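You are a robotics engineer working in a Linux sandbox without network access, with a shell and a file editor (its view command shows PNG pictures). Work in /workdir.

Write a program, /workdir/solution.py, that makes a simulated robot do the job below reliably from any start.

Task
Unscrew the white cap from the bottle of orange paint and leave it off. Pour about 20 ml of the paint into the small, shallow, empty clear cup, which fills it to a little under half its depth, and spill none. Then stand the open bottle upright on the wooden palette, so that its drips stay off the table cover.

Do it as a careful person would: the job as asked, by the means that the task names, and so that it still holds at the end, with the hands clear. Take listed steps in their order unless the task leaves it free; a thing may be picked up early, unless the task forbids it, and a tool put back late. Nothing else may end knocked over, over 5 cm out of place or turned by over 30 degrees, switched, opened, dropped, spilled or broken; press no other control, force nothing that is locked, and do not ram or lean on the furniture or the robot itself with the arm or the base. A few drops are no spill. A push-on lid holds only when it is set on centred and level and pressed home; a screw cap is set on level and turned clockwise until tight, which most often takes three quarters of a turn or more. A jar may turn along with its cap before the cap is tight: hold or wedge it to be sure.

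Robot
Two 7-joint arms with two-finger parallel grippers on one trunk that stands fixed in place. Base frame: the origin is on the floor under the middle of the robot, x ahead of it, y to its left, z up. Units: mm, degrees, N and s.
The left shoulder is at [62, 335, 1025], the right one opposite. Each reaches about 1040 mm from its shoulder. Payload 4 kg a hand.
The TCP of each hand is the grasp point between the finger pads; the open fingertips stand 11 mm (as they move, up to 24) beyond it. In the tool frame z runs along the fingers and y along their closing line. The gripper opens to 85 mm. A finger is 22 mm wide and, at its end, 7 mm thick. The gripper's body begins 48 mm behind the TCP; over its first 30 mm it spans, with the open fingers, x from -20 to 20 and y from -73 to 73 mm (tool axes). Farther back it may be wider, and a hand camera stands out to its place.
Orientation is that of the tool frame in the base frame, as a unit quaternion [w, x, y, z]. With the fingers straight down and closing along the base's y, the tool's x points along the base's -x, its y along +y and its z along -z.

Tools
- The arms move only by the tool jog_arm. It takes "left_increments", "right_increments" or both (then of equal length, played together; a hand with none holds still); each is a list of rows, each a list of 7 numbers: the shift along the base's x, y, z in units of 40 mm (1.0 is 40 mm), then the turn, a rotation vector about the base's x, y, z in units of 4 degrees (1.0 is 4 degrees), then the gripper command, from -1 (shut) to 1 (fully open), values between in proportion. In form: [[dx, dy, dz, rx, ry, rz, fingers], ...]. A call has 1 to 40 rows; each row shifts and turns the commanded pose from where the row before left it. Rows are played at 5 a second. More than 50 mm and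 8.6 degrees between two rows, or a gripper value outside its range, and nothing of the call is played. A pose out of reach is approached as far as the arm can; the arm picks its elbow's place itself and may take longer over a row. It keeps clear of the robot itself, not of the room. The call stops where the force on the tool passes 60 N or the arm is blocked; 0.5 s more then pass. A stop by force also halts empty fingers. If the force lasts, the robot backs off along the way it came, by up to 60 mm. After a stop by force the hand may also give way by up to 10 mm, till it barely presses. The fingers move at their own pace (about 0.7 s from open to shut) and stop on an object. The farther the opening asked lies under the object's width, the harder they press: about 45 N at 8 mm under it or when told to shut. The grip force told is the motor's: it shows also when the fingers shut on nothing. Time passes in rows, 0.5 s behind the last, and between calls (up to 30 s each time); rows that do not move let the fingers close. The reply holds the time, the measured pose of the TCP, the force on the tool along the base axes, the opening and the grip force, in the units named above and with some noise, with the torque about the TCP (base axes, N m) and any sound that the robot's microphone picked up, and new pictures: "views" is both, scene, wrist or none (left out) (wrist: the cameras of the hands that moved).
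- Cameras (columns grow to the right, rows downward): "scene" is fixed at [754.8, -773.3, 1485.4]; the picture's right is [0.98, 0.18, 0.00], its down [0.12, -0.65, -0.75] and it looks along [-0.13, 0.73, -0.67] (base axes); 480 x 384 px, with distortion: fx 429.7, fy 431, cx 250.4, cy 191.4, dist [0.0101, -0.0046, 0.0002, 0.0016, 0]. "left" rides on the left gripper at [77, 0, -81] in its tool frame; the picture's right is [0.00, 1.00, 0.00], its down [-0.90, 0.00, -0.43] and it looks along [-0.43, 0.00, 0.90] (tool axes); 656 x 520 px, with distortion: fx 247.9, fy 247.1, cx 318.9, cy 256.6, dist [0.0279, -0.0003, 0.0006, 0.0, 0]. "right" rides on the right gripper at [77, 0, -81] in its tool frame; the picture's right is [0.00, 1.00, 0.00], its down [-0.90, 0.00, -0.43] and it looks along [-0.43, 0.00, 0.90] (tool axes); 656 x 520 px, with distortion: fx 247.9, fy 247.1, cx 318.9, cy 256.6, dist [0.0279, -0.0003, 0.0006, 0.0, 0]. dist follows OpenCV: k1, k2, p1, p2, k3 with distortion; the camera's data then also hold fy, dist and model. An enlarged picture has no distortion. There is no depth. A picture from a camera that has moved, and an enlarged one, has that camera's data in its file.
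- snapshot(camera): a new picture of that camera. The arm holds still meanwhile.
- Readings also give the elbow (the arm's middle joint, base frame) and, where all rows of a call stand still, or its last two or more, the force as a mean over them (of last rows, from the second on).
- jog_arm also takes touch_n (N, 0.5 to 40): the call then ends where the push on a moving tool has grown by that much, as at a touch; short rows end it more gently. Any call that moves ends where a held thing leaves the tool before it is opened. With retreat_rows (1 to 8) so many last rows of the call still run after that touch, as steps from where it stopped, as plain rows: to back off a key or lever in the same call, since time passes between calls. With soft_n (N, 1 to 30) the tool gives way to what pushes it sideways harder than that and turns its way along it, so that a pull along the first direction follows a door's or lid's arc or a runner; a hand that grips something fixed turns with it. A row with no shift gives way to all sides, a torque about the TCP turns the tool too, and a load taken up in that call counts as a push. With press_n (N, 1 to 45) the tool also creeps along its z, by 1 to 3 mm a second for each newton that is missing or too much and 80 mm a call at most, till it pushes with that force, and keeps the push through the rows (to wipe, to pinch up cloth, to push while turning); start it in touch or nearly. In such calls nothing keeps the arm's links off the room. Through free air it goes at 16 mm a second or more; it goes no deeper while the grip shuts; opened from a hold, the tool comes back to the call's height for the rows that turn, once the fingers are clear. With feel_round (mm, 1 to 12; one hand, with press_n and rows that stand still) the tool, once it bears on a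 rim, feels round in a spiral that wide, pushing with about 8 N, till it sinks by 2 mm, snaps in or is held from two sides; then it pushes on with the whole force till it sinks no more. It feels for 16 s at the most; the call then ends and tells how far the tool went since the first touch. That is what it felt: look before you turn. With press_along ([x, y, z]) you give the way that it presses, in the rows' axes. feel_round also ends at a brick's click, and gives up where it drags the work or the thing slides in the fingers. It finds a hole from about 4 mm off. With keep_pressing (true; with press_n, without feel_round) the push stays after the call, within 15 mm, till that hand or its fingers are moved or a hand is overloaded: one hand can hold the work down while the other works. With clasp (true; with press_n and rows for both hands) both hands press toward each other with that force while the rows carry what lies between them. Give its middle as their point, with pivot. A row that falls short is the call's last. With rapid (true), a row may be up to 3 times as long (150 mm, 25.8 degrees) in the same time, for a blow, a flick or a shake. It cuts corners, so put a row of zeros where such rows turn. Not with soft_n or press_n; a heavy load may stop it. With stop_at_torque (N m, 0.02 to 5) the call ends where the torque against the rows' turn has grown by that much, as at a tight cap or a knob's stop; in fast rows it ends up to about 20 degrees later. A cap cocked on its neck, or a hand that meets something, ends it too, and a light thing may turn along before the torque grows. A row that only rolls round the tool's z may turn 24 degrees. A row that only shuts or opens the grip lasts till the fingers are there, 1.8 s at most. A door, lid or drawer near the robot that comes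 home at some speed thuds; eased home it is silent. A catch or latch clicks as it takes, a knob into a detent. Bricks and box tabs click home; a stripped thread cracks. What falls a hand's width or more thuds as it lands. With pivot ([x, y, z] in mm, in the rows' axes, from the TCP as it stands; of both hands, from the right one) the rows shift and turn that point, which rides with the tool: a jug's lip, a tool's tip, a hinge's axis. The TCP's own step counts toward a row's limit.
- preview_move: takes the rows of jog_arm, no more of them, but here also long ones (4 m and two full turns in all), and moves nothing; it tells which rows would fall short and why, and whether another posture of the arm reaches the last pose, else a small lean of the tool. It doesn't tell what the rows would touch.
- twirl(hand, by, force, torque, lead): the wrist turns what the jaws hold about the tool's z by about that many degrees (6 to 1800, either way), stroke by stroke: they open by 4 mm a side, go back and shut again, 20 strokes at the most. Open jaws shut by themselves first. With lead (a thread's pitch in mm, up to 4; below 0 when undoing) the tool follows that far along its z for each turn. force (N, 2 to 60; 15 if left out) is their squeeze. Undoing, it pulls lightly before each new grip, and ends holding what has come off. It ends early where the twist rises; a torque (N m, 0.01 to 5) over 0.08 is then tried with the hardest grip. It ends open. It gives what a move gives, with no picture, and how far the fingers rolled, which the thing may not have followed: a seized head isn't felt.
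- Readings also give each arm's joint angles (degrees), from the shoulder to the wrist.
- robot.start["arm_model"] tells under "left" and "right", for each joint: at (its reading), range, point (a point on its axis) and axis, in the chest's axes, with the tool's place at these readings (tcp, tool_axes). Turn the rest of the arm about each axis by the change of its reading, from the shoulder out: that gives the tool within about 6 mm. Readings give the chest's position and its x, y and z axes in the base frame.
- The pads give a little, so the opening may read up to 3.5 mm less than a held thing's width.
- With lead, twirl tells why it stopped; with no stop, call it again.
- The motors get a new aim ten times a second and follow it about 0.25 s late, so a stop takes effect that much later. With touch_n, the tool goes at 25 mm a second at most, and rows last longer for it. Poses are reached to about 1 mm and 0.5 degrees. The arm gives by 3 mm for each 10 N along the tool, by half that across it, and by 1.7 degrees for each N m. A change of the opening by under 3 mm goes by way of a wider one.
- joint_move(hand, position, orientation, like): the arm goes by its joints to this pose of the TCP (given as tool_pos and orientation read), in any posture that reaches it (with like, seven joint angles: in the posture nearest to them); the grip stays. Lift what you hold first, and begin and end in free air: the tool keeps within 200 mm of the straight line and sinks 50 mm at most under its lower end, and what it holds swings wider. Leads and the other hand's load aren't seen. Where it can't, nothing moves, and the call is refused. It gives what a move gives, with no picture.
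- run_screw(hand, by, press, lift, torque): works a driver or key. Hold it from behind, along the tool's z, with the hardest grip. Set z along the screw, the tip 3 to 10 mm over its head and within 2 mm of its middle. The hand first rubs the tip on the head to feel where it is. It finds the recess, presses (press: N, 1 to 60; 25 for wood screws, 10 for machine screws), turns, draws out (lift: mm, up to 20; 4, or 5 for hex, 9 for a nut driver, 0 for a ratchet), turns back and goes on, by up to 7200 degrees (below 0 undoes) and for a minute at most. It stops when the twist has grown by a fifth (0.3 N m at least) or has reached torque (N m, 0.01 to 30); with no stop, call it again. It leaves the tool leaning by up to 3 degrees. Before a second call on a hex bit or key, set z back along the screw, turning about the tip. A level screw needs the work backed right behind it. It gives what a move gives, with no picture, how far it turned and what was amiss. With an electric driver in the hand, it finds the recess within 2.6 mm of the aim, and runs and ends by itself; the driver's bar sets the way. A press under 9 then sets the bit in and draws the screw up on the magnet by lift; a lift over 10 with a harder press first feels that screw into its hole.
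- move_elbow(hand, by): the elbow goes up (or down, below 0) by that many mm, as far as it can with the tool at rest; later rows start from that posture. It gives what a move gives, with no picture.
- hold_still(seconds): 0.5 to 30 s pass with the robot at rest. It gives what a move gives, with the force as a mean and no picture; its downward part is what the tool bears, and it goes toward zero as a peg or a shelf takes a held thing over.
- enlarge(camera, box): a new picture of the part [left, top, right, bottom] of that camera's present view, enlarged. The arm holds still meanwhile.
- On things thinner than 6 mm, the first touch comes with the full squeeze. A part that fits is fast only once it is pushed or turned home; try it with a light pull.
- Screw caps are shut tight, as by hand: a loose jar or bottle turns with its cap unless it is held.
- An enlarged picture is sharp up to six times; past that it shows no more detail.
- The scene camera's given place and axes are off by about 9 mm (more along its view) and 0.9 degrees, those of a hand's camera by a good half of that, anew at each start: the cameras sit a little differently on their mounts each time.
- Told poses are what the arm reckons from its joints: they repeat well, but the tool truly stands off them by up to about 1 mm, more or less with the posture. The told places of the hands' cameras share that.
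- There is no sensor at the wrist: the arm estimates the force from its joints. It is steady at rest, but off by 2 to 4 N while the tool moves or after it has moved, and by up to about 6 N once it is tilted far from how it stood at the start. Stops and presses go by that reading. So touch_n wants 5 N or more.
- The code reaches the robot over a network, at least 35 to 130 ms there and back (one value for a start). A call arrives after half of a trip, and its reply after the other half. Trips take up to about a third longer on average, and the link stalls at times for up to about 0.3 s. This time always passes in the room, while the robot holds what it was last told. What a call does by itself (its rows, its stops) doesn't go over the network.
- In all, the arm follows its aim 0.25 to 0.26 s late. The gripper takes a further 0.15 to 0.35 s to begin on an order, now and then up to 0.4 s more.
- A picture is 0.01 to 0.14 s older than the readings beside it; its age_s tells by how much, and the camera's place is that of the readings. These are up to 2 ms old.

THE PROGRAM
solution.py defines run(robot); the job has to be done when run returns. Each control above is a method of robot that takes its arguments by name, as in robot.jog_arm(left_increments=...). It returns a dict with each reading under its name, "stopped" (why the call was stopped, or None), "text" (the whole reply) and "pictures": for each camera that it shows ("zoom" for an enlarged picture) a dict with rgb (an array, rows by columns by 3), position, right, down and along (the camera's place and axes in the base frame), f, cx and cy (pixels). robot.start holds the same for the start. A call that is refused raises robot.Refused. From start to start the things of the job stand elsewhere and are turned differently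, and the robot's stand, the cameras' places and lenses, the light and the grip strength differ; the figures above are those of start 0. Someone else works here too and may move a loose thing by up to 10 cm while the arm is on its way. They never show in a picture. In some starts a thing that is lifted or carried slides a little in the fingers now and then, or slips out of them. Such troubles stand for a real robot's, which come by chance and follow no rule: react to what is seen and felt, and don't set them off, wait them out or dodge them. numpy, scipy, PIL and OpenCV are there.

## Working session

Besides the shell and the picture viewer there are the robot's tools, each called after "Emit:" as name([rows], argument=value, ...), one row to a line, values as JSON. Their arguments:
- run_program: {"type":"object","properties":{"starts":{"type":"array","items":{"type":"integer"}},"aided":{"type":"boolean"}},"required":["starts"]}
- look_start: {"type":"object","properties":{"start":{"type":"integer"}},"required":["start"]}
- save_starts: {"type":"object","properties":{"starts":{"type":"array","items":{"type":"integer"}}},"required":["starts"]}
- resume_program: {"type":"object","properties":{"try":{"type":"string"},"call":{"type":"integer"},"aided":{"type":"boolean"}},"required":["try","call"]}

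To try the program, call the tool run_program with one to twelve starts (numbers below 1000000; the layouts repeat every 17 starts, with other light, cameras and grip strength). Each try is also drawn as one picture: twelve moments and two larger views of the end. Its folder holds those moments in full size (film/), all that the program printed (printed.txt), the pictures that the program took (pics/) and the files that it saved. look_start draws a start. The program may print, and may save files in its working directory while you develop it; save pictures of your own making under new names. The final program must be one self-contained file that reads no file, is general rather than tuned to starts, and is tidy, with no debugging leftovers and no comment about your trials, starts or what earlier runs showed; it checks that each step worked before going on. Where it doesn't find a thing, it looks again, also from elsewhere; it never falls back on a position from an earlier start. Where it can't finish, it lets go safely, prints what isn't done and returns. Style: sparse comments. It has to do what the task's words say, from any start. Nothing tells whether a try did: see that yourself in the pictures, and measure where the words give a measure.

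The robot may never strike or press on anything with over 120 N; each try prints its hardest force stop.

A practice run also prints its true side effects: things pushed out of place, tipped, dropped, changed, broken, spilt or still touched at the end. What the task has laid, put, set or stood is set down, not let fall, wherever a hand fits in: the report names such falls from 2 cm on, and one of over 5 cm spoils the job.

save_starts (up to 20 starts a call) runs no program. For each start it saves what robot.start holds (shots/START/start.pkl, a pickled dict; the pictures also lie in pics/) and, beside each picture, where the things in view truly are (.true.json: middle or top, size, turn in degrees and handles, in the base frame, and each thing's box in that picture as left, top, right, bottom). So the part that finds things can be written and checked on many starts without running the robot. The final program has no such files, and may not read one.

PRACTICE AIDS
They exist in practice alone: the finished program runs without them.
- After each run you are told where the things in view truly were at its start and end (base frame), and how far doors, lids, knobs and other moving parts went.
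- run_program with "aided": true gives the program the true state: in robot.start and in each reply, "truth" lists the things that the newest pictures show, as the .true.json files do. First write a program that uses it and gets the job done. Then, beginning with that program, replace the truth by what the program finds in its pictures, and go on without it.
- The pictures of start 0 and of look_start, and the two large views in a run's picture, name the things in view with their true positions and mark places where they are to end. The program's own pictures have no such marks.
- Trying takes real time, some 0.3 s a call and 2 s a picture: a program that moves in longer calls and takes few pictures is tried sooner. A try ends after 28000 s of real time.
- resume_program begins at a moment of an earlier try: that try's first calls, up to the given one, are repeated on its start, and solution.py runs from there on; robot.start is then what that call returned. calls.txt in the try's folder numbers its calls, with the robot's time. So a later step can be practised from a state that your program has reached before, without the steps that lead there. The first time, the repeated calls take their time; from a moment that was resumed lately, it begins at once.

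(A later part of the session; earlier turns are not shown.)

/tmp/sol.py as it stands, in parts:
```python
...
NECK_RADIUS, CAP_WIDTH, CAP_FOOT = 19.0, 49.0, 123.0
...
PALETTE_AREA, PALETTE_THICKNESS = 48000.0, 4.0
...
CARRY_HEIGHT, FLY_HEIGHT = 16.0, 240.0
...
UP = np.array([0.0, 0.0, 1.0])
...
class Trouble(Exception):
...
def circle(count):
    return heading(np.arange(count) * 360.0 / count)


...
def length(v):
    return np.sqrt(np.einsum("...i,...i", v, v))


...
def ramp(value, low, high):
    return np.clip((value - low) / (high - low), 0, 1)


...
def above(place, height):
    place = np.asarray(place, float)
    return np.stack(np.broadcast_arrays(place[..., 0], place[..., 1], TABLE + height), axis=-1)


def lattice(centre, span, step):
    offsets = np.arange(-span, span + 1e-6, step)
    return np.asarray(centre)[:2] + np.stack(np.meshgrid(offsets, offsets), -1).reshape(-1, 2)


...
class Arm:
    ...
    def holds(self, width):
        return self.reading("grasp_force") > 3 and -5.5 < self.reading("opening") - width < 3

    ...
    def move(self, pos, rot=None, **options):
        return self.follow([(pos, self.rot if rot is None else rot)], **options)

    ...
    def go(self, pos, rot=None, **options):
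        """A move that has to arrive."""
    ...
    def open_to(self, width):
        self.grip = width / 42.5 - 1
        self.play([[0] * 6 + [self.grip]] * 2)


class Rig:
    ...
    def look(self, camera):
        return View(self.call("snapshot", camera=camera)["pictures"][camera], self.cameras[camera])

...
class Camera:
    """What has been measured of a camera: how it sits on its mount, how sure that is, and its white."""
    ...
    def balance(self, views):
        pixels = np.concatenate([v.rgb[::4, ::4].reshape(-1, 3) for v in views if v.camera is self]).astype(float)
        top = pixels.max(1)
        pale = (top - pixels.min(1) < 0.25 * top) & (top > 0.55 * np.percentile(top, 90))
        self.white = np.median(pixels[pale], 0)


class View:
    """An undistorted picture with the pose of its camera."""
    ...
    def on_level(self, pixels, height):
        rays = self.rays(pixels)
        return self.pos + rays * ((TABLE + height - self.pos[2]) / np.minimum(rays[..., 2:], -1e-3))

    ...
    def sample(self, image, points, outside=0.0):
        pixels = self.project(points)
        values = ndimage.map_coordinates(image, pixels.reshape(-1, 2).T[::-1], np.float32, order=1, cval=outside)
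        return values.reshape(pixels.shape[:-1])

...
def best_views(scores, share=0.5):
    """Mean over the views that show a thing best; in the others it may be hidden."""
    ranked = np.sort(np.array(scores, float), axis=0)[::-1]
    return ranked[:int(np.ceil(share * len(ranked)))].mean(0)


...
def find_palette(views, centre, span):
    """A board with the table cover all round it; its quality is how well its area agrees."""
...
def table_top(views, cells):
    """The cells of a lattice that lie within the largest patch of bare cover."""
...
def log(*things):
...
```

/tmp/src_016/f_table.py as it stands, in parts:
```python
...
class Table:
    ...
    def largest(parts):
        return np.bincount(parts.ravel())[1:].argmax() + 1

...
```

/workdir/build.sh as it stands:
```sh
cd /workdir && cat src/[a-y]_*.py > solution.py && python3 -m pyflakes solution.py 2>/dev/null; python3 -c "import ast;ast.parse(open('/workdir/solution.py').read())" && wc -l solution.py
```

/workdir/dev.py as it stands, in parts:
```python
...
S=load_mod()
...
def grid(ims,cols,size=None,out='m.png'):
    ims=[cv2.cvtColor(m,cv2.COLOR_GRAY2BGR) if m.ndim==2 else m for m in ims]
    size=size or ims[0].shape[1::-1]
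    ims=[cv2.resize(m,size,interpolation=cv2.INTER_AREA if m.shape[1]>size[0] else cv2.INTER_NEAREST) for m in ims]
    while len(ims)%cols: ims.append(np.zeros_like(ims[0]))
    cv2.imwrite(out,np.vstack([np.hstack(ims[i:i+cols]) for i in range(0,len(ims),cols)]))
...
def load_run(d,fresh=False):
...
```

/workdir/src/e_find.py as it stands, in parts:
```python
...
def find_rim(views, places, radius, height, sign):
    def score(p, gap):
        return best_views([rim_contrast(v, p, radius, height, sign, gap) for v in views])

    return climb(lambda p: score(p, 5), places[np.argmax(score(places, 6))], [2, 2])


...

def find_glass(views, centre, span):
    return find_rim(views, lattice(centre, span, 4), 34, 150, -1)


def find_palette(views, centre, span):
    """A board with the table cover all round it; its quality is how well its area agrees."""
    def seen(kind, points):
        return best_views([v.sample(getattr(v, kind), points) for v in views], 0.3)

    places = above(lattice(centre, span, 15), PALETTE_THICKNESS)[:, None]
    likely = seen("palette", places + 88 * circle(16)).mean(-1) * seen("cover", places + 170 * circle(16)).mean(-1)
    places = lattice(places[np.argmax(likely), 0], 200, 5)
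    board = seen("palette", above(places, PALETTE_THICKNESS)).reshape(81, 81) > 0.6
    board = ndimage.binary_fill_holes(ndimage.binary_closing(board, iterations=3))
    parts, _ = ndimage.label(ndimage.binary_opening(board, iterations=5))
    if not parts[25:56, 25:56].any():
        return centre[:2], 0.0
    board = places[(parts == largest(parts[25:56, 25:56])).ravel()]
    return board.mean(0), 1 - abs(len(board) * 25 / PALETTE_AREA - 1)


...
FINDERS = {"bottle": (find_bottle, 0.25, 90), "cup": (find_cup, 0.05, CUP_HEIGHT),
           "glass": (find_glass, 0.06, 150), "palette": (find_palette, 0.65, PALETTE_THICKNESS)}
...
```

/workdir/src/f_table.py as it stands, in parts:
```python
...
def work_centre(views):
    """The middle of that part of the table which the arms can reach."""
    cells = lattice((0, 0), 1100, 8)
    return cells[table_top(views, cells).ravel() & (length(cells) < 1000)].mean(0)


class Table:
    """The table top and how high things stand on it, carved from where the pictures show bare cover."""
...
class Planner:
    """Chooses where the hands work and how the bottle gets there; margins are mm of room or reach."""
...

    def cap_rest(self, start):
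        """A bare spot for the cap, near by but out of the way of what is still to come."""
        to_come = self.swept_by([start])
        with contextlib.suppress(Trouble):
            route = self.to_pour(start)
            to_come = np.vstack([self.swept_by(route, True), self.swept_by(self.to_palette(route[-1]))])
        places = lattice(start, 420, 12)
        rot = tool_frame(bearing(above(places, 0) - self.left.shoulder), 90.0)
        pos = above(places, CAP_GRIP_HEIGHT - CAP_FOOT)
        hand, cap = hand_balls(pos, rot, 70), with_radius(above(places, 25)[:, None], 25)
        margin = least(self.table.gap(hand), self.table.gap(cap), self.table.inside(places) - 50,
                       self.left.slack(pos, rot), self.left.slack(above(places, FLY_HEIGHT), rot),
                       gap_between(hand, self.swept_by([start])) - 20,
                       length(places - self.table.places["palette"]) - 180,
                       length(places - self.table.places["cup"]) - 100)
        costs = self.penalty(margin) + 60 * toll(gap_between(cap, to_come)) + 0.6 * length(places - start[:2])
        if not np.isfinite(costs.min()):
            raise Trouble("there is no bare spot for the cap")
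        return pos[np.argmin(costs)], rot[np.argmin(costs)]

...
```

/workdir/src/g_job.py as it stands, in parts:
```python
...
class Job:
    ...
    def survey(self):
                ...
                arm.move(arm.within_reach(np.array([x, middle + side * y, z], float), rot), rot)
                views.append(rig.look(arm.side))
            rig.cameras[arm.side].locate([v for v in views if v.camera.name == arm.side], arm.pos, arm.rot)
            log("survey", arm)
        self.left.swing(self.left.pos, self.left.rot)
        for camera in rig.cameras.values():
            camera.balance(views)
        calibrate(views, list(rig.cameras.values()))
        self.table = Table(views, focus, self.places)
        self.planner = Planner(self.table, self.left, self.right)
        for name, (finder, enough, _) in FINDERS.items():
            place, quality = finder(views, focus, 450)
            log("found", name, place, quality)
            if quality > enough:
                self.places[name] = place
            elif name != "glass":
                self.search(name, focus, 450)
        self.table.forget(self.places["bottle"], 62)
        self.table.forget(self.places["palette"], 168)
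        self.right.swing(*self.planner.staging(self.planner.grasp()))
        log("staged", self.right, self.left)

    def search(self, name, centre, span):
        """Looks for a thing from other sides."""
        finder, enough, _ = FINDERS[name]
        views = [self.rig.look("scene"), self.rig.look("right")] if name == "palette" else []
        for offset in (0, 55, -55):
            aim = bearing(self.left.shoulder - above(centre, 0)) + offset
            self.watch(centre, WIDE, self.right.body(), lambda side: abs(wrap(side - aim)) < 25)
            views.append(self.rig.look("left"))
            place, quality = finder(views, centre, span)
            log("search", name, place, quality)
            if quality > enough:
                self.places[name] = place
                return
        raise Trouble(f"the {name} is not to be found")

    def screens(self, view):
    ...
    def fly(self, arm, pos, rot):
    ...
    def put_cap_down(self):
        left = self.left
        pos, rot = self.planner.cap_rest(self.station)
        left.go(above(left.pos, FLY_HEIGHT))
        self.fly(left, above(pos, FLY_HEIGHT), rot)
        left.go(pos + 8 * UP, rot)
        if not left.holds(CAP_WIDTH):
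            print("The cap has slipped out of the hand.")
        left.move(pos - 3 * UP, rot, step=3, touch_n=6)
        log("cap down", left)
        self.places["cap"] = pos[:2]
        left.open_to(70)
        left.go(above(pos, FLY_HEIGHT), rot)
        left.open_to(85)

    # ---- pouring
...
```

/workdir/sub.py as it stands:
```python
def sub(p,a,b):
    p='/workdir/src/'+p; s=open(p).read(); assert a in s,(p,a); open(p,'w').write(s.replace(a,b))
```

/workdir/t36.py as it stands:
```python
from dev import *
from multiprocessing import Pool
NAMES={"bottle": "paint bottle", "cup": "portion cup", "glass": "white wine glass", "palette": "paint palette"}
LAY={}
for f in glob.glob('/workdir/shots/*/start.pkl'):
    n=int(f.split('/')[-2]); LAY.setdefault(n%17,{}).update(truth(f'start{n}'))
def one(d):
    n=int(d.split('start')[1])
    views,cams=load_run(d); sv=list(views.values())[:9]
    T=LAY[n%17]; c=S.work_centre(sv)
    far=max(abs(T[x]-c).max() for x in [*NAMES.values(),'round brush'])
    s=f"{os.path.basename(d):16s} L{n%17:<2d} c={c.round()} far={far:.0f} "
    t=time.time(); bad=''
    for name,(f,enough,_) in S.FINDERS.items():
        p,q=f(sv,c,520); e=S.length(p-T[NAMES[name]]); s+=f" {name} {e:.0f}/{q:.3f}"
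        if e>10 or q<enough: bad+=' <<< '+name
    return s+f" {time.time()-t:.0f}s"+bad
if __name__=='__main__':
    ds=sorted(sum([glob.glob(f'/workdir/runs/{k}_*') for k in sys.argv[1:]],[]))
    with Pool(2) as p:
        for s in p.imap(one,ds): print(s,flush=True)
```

```bash
cd /workdir && python3 - <<'EOF'
from sub import sub
sub('e_find.py', '''def find_glass(views, centre, span):
    return find_rim(views, lattice(centre, span, 4), 34, 150, -1)
''', '''def find_glass(views, centre, span):
    """A dark rim high above the table; the more pictures agree on it, the fainter it may be."""
    place, contrast = find_rim(views, lattice(centre, span, 4), 34, 150, -1)
    return place, contrast * np.ceil(len(views) / 2) ** 0.4
''')
sub('e_find.py', '''    places = above(lattice(centre, span, 15), PALETTE_THICKNESS)[:, None]
    likely = seen("palette", places + 88 * circle(16)).mean(-1) * seen("cover", places + 170 * circle(16)).mean(-1)
    places = lattice(places[np.argmax(likely), 0], 200, 5)
    board = seen("palette", above(places, PALETTE_THICKNESS)).reshape(81, 81) > 0.6
    board = ndimage.binary_fill_holes(ndimage.binary_closing(board, iterations=3))
    parts, _ = ndimage.label(ndimage.binary_opening(board, iterations=5))
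    if not parts[25:56, 25:56].any():
        return centre[:2], 0.0
    board = places[(parts == largest(parts[25:56, 25:56])).ravel()]
    return board.mean(0), 1 - abs(len(board) * 25 / PALETTE_AREA - 1)
''', '''    def board_at(place):
        cells = lattice(place, 200, 5)
        board = seen("palette", above(cells, PALETTE_THICKNESS)).reshape(81, 81) > 0.6
        board = ndimage.binary_fill_holes(ndimage.binary_closing(board, iterations=3))
        parts, _ = ndimage.label(ndimage.binary_opening(board, iterations=5))
        if not parts[25:56, 25:56].any():
            return place, 0.0
        board = cells[(parts == largest(parts[25:56, 25:56])).ravel()]
        return board.mean(0), 1 - abs(len(board) * 25 / PALETTE_AREA - 1)

    places, boards = lattice(centre, span, 15), []
    middles = above(places, PALETTE_THICKNESS)[:, None]
    likely = seen("palette", middles + 88 * circle(16)).mean(-1) * seen("cover", middles + 170 * circle(16)).mean(-1)
    for _ in range(1 + span // 160):
        best = places[np.argmax(likely)]
        boards.append(board_at(best))
        likely[length(places - best) < 150] = -1
    return max(boards, key=lambda found: found[1])
''')
sub('g_job.py', '''        self.table = Table(views, focus, self.places)
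        self.planner = Planner(self.table, self.left, self.right)
        for name, (finder, enough, _) in FINDERS.items():
            place, quality = finder(views, focus, 450)
            log("found", name, place, quality)
            if quality > enough:
                self.places[name] = place
            elif name != "glass":
                self.search(name, focus, 450)
''', '''        centre = work_centre(views)
        self.table = Table(views, centre, self.places)
        self.planner = Planner(self.table, self.left, self.right)
        for name, (finder, enough, _) in FINDERS.items():
            place, quality = finder(views, centre, 520)
            log("found", name, place, quality)
            if quality > enough:
                self.places[name] = place
            else:
                self.search(name, centre, 520)
''')
sub('g_job.py', '''        """Looks for a thing from other sides."""
        finder, enough, _ = FINDERS[name]
        views = [self.rig.look("scene"), self.rig.look("right")] if name == "palette" else []
''', '''        """Looks for a thing from other sides. Only the wine glass, which is just in the way, may be absent."""
        finder, enough, _ = FINDERS[name]
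        views = [self.rig.look("scene"), self.rig.look("right")] if name in ("palette", "glass") else []
''')
sub('g_job.py', '''        raise Trouble(f"the {name} is not to be found")
''', '''        if name != "glass":
            raise Trouble(f"the {name} is not to be found")
''')
sub('g_job.py', '''        left = self.left
        pos, rot = self.planner.cap_rest(self.station)
        left.go(above(left.pos, FLY_HEIGHT))
        self.fly(left, above(pos, FLY_HEIGHT), rot)
        left.go(pos + 8 * UP, rot)
        if not left.holds(CAP_WIDTH):
            print("The cap has slipped out of the hand.")
        left.move(pos - 3 * UP, rot, step=3, touch_n=6)
        log("cap down", left)
        self.places["cap"] = pos[:2]
        left.open_to(70)
        left.go(above(pos, FLY_HEIGHT), rot)
        left.open_to(85)
''', '''        """Lowers the cap by feel onto a bare spot, and onto another one if something is in the way."""
        left, tried = self.left, []
        left.move(above(left.pos, FLY_HEIGHT))
        while left.holds(CAP_WIDTH):
            if len(tried) == 3:
                raise Trouble("the cap could not be put down")
            pos, rot = self.planner.cap_rest(self.station, tried)
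            tried.append(pos[:2])
            with contextlib.suppress(Trouble):
                self.fly(left, above(pos, FLY_HEIGHT), rot)
                left.go(pos + 8 * UP, rot, step=10, touch_n=10)
                left.move(pos - 3 * UP, rot, step=3, touch_n=6)
                log("cap down", left)
                left.open_to(70)
                self.places["cap"] = pos[:2]
            left.go(above(left.pos, FLY_HEIGHT))
        if "cap" not in self.places:
            print("The cap has slipped out of the hand.")
        left.open_to(85)
''')
sub('f_table.py', '''    def cap_rest(self, start):
''', '''    def cap_rest(self, start, tried):
''')
sub('f_table.py', '''                       length(places - self.table.places["cup"]) - 100)
''', '''                       *(length(places - place) - 100 for place in (self.table.places["cup"], *tried)))
''')
EOF
export OMP_NUM_THREADS=1 OPENBLAS_NUM_THREADS=1; time python3 t36.py 015 016 019 020 022 > /tmp/t36.txt; grep -c . /tmp/t36.txt; grep '<<<' /tmp/t36.txt; python3 - <<'EOF'
import re,numpy as np
L=open('/tmp/t36.txt').read()
for n in ('bottle','cup','glass','palette'):
    a=np.array(re.findall(n+r' (\d+)/([\d.-]+)',L),float); print(n,'max err',a[:,0].max(),'min q',a[:,1].min())
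EOF
```

```text
53
016_start100     L15 c=[728. 111.] far=387  bottle 1/0.535 cup 2/0.101 glass 2/0.178 palette 619/0.996 10s <<< palette
016_start101     L16 c=[695.   1.] far=325  bottle 1/0.457 cup 1/0.110 glass 2/0.159 palette 607/0.989 10s <<< palette
bottle max err 3.0 min q 0.426
cup max err 3.0 min q 0.086
glass max err 3.0 min q 0.118
palette max err 619.0 min q 0.977
real	5m13.918s
user	9m42.091s
sys	0m28.604s
```

```bash
cd /workdir && cat > t37.py <<'EOF'
from dev import *
from scipy import ndimage
ims=[]
for d in ('016_start100','016_start101','015_start12','016_start104','020_start2003','022_start3006'):
    views,cams=load_run('/workdir/runs/'+d); sv=list(views.values())[:9]
    c=S.work_centre(sv); cells=S.lattice(c,720,5); P=S.above(cells,4)
    pal=[v.sample(v.palette,P) for v in sv]; cov=[v.sample(v.cover,P) for v in sv]
    a=S.best_views(pal,0.3).reshape(289,289); b=S.best_views(cov,0.3).reshape(289,289); m=S.best_views(pal,0.6).reshape(289,289)
    top=S.table_top(sv,cells)
    im=(np.dstack([b*0.6+0.3*top,m,a])*255).astype(np.uint8)
    p,q=S.find_palette(sv,c,520); cv2.circle(im,tuple(((p-cells[0])/5).astype(int).tolist()),3,(255,255,255),-1)
    ims.append(im)
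grid(ims,3,(480,480))
EOF
python3 t37.py
```

```text
(no output)
```

View /workdir/m.png

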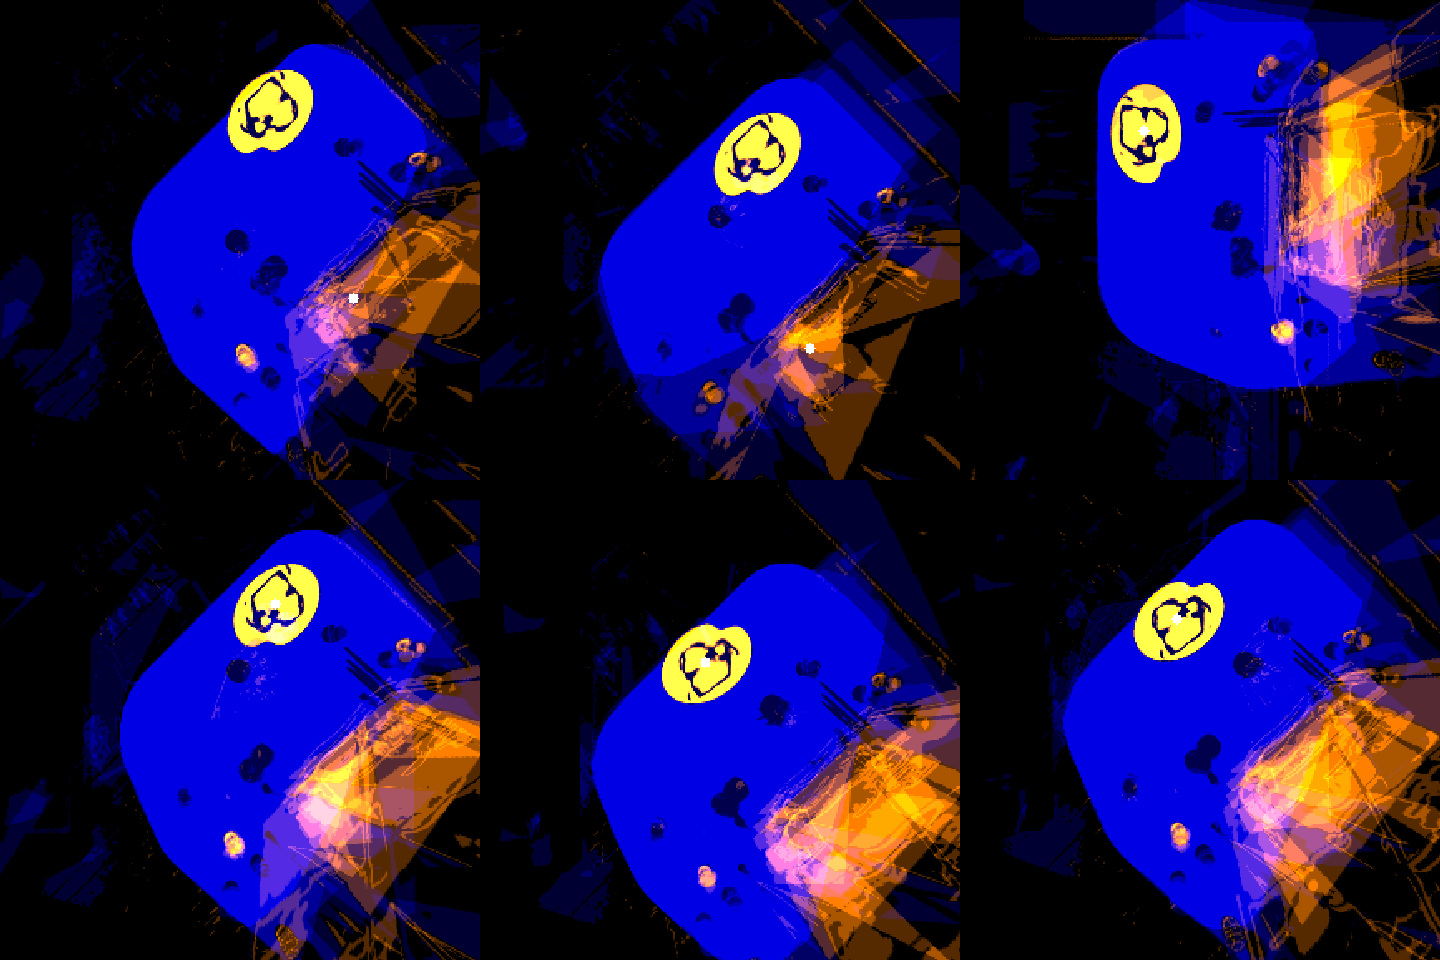

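```bash
cd /workdir && python3 - <<'EOF'
from sub import sub
sub('e_find.py', '''        board = cells[(parts == largest(parts[25:56, 25:56])).ravel()]
        return board.mean(0), 1 - abs(len(board) * 25 / PALETTE_AREA - 1)
''', '''        board = parts == largest(parts[25:56, 25:56])
        border = above(cells[(ndimage.binary_dilation(board, iterations=4) & ~board).ravel()], 0)
        framed = (seen("cover", border) * (seen("palette", border) < 0.2)).sum() / max(len(border), 1)
        log("    board", cells[board.ravel()].mean(0), 1 - abs(board.sum() * 25 / PALETTE_AREA - 1), framed)
        return cells[board.ravel()].mean(0), (1 - abs(board.sum() * 25 / PALETTE_AREA - 1)) * ramp(framed, 0.3, 0.5)
''')
EOF
cat > t38.py <<'EOF'
from t36 import *
def two(d):
    n=int(d.split('start')[1]); views,cams=load_run(d); V=list(views.values()); sv=V[:9]
    T=LAY[n%17]['paint palette']; c=S.work_centre(sv); out=[]; mode=['']
    S.log=lambda _,p,q,f: out.append((mode[0],S.length(p-T),q,f))
    mode[0]='survey'; p,q=S.find_palette(sv,c,520); out.append(('result',S.length(p-T),q,0))
    lefts=[v for k,v in list(views.items())[9:] if 'left' in k]; rights=[v for k,v in list(views.items())[9:] if 'right' in k]
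    mode[0]='single'
    for v in lefts[::2]: S.find_palette([v],T,4)
    mode[0]='three'; S.find_palette([views['000_scene'],sv[8],lefts[0]],c,520)
    scenes=[v for k,v in list(views.items())[9:] if 'scene' in k]
    mode[0]='end'
    if scenes: S.find_palette([scenes[0],rights[-3],lefts[-3]],T,150)
    return out
if __name__=='__main__':
    ds=sorted(sum([glob.glob(f'/workdir/runs/{k}_*') for k in ('015','016','019','020','022')],[]))
    with Pool(2) as p: r=sum(p.map(two,ds,1),[])
    np.set_printoptions(precision=2)
    for m in ('survey','result','single','three','end'):
        A=np.array([x[1:] for x in r if x[0]==m])
        for lab,k in (('true',(A[:,0]<45)&(A[:,1]>0.65)),('false',(A[:,0]>=120)&(A[:,1]>0.3))):
            if k.any(): print(m,lab,k.sum(),'of',len(A),'q',np.percentile(A[k,1],[0,50,100]),'framed',np.percentile(A[k,2],[0,5,25,50,95,100]))
EOF
export OMP_NUM_THREADS=1 OPENBLAS_NUM_THREADS=1; time python3 t38.py
```

```text
survey true 58 of 212 q [0.69 0.99 1.  ] framed [0.51 0.57 0.65 0.77 0.85 0.87]
survey false 95 of 212 q [0.31 0.64 1.  ] framed [0.01 0.03 0.06 0.08 0.16 0.22]
result true 53 of 53 q [0.98 0.99 1.  ] framed [0. 0. 0. 0. 0. 0.]
single true 350 of 779 q [0.65 0.93 1.  ] framed [0.22 0.33 0.45 0.53 0.69 0.74]
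three true 54 of 212 q [0.78 0.99 1.  ] framed [0.58 0.62 0.7  0.78 0.87 0.89]
three false 100 of 212 q [0.3  0.63 0.99] framed [0.08 0.15 0.29 0.35 0.6  0.71]
end true 50 of 51 q [0.78 0.99 1.  ] framed [0.52 0.6  0.68 0.78 0.84 0.85]
real	0m54.242s
user	1m39.850s
sys	0m5.857s
```

```bash
cd /workdir && python3 - <<'EOF'
from sub import sub
sub('e_find.py', '''        border = above(cells[(ndimage.binary_dilation(board, iterations=4) & ~board).ravel()], 0)
        framed = (seen("cover", border) * (seen("palette", border) < 0.2)).sum() / max(len(border), 1)
        log("    board", cells[board.ravel()].mean(0), 1 - abs(board.sum() * 25 / PALETTE_AREA - 1), framed)
        return cells[board.ravel()].mean(0), (1 - abs(board.sum() * 25 / PALETTE_AREA - 1)) * ramp(framed, 0.3, 0.5)
''', '''        border = above(cells[abs(ndimage.distance_transform_edt(~board).ravel() - 3) < 1.5], 0)
        framed = (seen("cover", border) * (seen("palette", border) < 0.2)).sum() / max(len(border), 1)
        agreement = 1 - abs(board.sum() * 25 / PALETTE_AREA - 1)
        log("    board", cells[board.ravel()].mean(0), agreement, framed)
        return cells[board.ravel()].mean(0), agreement * ramp(framed, 0.25, 0.45)
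''')
EOF
export OMP_NUM_THREADS=1 OPENBLAS_NUM_THREADS=1; time python3 t38.py; sed -i '/log("    board"/d' src/e_find.py; sh build.sh
```

```text
survey true 58 of 212 q [0.69 0.99 1.  ] framed [0.66 0.72 0.77 0.96 1.   1.  ]
survey false 95 of 212 q [0.31 0.64 1.  ] framed [0.02 0.06 0.1  0.14 0.26 0.34]
result true 53 of 53 q [0.98 0.99 1.  ] framed [0. 0. 0. 0. 0. 0.]
single true 350 of 779 q [0.65 0.93 1.  ] framed [0.32 0.45 0.58 0.7  0.91 0.97]
three true 54 of 212 q [0.78 0.99 1.  ] framed [0.7  0.75 0.81 0.96 1.   1.  ]
three false 100 of 212 q [0.3  0.63 0.99] framed [0.09 0.2  0.34 0.43 0.67 0.8 ]
end true 50 of 51 q [0.78 0.99 1.  ] framed [0.65 0.72 0.82 0.94 1.   1.  ]
1429 solution.py
real	0m56.200s
user	1m44.657s
sys	0m5.476s
```

```bash
cd /workdir && sed -i 's/ramp(framed, 0.25, 0.45)/ramp(framed, 0.3, 0.55)/' src/e_find.py && sh build.sh
```

```text
1429 solution.py
```

Emit:
save_starts(starts=[4001,4002,4003,4004,4005,4006,4007,4008,4009,4010,4011,4012,4013,4014,4015,4016,4017,4018,4019,4020])

```text
shots/4001: start.pkl, pics/000_scene.true.json, pics/000_right.true.json, pics/000_left.true.json
shots/4002: start.pkl, pics/000_scene.true.json, pics/000_right.true.json, pics/000_left.true.json
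shots/4003: start.pkl, pics/000_scene.true.json, pics/000_right.true.json, pics/000_left.true.json
shots/4004: start.pkl, pics/000_scene.true.json, pics/000_right.true.json, pics/000_left.true.json
shots/4005: start.pkl, pics/000_scene.true.json, pics/000_right.true.json, pics/000_left.true.json
shots/4006: start.pkl, pics/000_scene.true.json, pics/000_right.true.json, pics/000_left.true.json
shots/4007: start.pkl, pics/000_scene.true.json, pics/000_right.true.json, pics/000_left.true.json
shots/4008: start.pkl, pics/000_scene.true.json, pics/000_right.true.json, pics/000_left.true.json
shots/4009: start.pkl, 
shots/4010: start.pkl, pics/000_scene.true.json, pics/000_right.true.json, pics/000_left.true.json
shots/4011: start.pkl, pics/000_scene.true.json, pics/000_right.true.json, pics/000_left.true.json
shots/4012: start.pkl, pics/000_scene.true.json, pics/000_right.true.json, pics/000_left.true.json
shots/4013: start.pkl, 
shots/4014: start.pkl, pics/000_scene.true.json, pics/000_right.true.json, pics/000_left.true.json
shots/4015: start.pkl, pics/000_scene.true.json, pics/000_right.true.json, pics/000_left.true.json
shots/4016: start.pkl, pics/000_scene.true.json, pics/000_right.true.json, pics/000_left.true.json
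shots/4017: start.pkl, pics/000_scene.true.json, pics/000_right.true.json, pics/000_left.true.json
shots/4018: start.pkl, pics/000_scene.true.json, pics/000_right.true.json, pics/000_left.true.json
shots/4019: start.pkl, pics/000_scene.true.json, pics/000_right.true.json, pics/000_left.true.json
shots/4020: start.pkl, pics/000_scene.true.json, pics/000_right.true.json, pics/000_left.true.json
```

Emit:
save_starts(starts=[4021,4022,4023,4024,4025,4026,4027,4028,4029,4030,4031,4032,4033,4034,4035,4036,4037,4038,4039,4040])

```text
shots/4021: start.pkl, pics/000_scene.true.json, pics/000_right.true.json, pics/000_left.true.json
shots/4022: start.pkl, pics/000_scene.true.json, pics/000_right.true.json, pics/000_left.true.json
shots/4023: start.pkl, pics/000_scene.true.json, pics/000_right.true.json, pics/000_left.true.json
shots/4024: start.pkl, pics/000_scene.true.json, pics/000_right.true.json, pics/000_left.true.json
shots/4025: start.pkl, 
shots/4026: start.pkl, pics/000_scene.true.json, pics/000_right.true.json, pics/000_left.true.json
shots/4027: start.pkl, pics/000_scene.true.json, pics/000_right.true.json, pics/000_left.true.json
shots/4028: start.pkl, pics/000_scene.true.json, pics/000_right.true.json, pics/000_left.true.json
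shots/4029: start.pkl, pics/000_scene.true.json, pics/000_right.true.json, pics/000_left.true.json
shots/4030: start.pkl, pics/000_scene.true.json, pics/000_right.true.json, pics/000_left.true.json
shots/4031: start.pkl, pics/000_scene.true.json, pics/000_right.true.json, pics/000_left.true.json
shots/4032: start.pkl, pics/000_scene.true.json, pics/000_right.true.json, pics/000_left.true.json
shots/4033: start.pkl, pics/000_scene.true.json, pics/000_right.true.json, pics/000_left.true.json
shots/4034: start.pkl, pics/000_scene.true.json, pics/000_right.true.json, pics/000_left.true.json
shots/4035: start.pkl, pics/000_scene.true.json, pics/000_right.true.json, pics/000_left.true.json
shots/4036: start.pkl, pics/000_scene.true.json, pics/000_right.true.json, pics/000_left.true.json
shots/4037: start.pkl, 
shots/4038: start.pkl, pics/000_scene.true.json, pics/000_right.true.json, pics/000_left.true.json
shots/4039: start.pkl, pics/000_scene.true.json, pics/000_right.true.json, pics/000_left.true.json
shots/4040: start.pkl, pics/000_scene.true.json, pics/000_right.true.json, pics/000_left.true.json
```

Emit:
save_starts(starts=[4041,4042,4043,4044,4045,4046,4047,4048,4049,4050,4051,4052,4053,4054,4055,4056,4057,4058,4059,4060])

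```text
shots/4041: start.pkl, pics/000_scene.true.json, pics/000_right.true.json, pics/000_left.true.json
shots/4042: start.pkl, pics/000_scene.true.json, pics/000_right.true.json, pics/000_left.true.json
shots/4043: start.pkl, pics/000_scene.true.json, pics/000_right.true.json, pics/000_left.true.json
shots/4044: start.pkl, pics/000_scene.true.json, pics/000_right.true.json, pics/000_left.true.json
shots/4045: start.pkl, pics/000_scene.true.json, pics/000_right.true.json, pics/000_left.true.json
shots/4046: start.pkl, pics/000_scene.true.json, pics/000_right.true.json, pics/000_left.true.json
shots/4047: start.pkl, pics/000_scene.true.json, pics/000_right.true.json, pics/000_left.true.json
shots/4048: start.pkl, pics/000_scene.true.json, pics/000_right.true.json, pics/000_left.true.json
shots/4049: start.pkl, pics/000_scene.true.json, pics/000_right.true.json, pics/000_left.true.json
shots/4050: start.pkl, pics/000_scene.true.json, pics/000_right.true.json, pics/000_left.true.json
shots/4051: start.pkl, pics/000_scene.true.json, pics/000_right.true.json, pics/000_left.true.json
shots/4052: start.pkl, pics/000_scene.true.json, pics/000_right.true.json, pics/000_left.true.json
shots/4053: start.pkl, pics/000_scene.true.json, pics/000_right.true.json, pics/000_left.true.json
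shots/4054: start.pkl, pics/000_scene.true.json, pics/000_right.true.json, pics/000_left.true.json
shots/4055: start.pkl, pics/000_scene.true.json, pics/000_right.true.json, pics/000_left.true.json
shots/4056: start.pkl, pics/000_scene.true.json, pics/000_right.true.json, pics/000_left.true.json
shots/4057: start.pkl, pics/000_scene.true.json, pics/000_right.true.json, pics/000_left.true.json
shots/4058: start.pkl, pics/000_scene.true.json, pics/000_right.true.json, pics/000_left.true.json
shots/4059: start.pkl, pics/000_scene.true.json, pics/000_right.true.json, pics/000_left.true.json
shots/4060: start.pkl, pics/000_scene.true.json, pics/000_right.true.json, pics/000_left.true.json
```

```bash
cd /workdir && cat > t39.py <<'EOF'
from t36 import *
R=[]
for f in sorted(glob.glob('/workdir/shots/*/start.pkl'),key=lambda f:int(f.split('/')[-2])):
    n=int(f.split('/')[-2]); st=pickle.load(open(f,'rb'))
    V={k:S.View(st['pictures'][k],S.Camera(k)) for k in ('scene','left','right')}
    for v in V.values(): v.camera.balance([v])
    v=V['scene']; focus=v.on_level(v.centre,40)[:2]; T=LAY[n%17]
    c=np.mean([T[x] for x in NAMES.values()],0); mid=(st['left_tool_pos'][1]+st['right_tool_pos'][1])/2
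    w=V['left'].camera.white; wr=V['right'].camera.white
    sharp=cv2.Laplacian(cv2.GaussianBlur(V['left'].rgb[...,1],(0,0),0.7).astype(float),-1)[60:300,100:550].std()
    R.append((n,*(focus-c),mid-c[1],w.mean(),wr.mean(),np.log(w[0]/w[2]),np.log(wr[0]/wr[2]),np.log(w[1]**2/w[0]/w[2]),v.camera.white.mean(),sharp,st['left_tool_pos'][2],st['left_tool_pos'][0],st['right_tool_pos'][0],st['chest position'][2]))
R=np.array(R); names='dx dy mid wl wr castl castr green ws sharp z xl xr chest'.split()
new=R[:,0]>4000
for i,k in enumerate(names,1):
    o=R[new][np.argsort(R[new][:,i])]
    print(f"{k:6s} tried {R[~new,i].min():.2f}..{R[~new,i].max():.2f} | new low",[(int(a[0]),round(float(a[i]),2)) for a in o[:2]],'high',[(int(a[0]),round(float(a[i]),2)) for a in o[-2:]])
EOF
python3 t39.py
```

```text
dx     tried -336.55..148.64 | new low [(4002, -339.74), (4041, -303.5)] high [(4021, 130.91), (4050, 135.17)]
dy     tried -277.78..130.78 | new low [(4046, -293.4), (4026, -283.21)] high [(4034, 121.87), (4043, 122.23)]
mid    tried -90.75..294.00 | new low [(4014, -102.95), (4049, -80.35)] high [(4040, 231.3), (4036, 252.15)]
wl     tried 119.67..200.00 | new low [(4052, 132.33), (4030, 133.67)] high [(4059, 193.0), (4040, 213.67)]
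wr     tried 135.50..197.67 | new low [(4015, 129.0), (4016, 131.0)] high [(4053, 203.0), (4057, 208.33)]
castl  tried -0.07..0.10 | new low [(4006, -0.22), (4034, -0.06)] high [(4051, 0.09), (4047, 0.11)]
castr  tried -0.09..0.09 | new low [(4031, -0.16), (4034, -0.09)] high [(4023, 0.08), (4016, 0.09)]
green  tried -0.15..-0.04 | new low [(4058, -0.14), (4040, -0.14)] high [(4019, -0.04), (4006, -0.0)]
ws     tried 126.67..194.67 | new low [(4050, 116.0), (4033, 128.33)] high [(4056, 217.33), (4008, 229.0)]
sharp  tried 2.83..6.37 | new low [(4022, 3.01), (4002, 3.1)] high [(4016, 5.9), (4055, 6.54)]
z      tried 1033.70..1139.40 | new low [(4041, 1008.6), (4034, 1029.9)] high [(4049, 1139.3), (4024, 1139.7)]
xl     tried 366.10..543.70 | new low [(4035, 365.5), (4049, 365.8)] high [(4058, 543.4), (4036, 543.5)]
xr     tried 259.20..515.50 | new low [(4023, 296.0), (4024, 358.3)] high [(4051, 497.4), (4044, 498.7)]
chest  tried 1024.60..1025.00 | new low [(4028, 1024.6), (4023, 1024.6)] high [(4032, 1025.0), (4058, 1025.0)]
```

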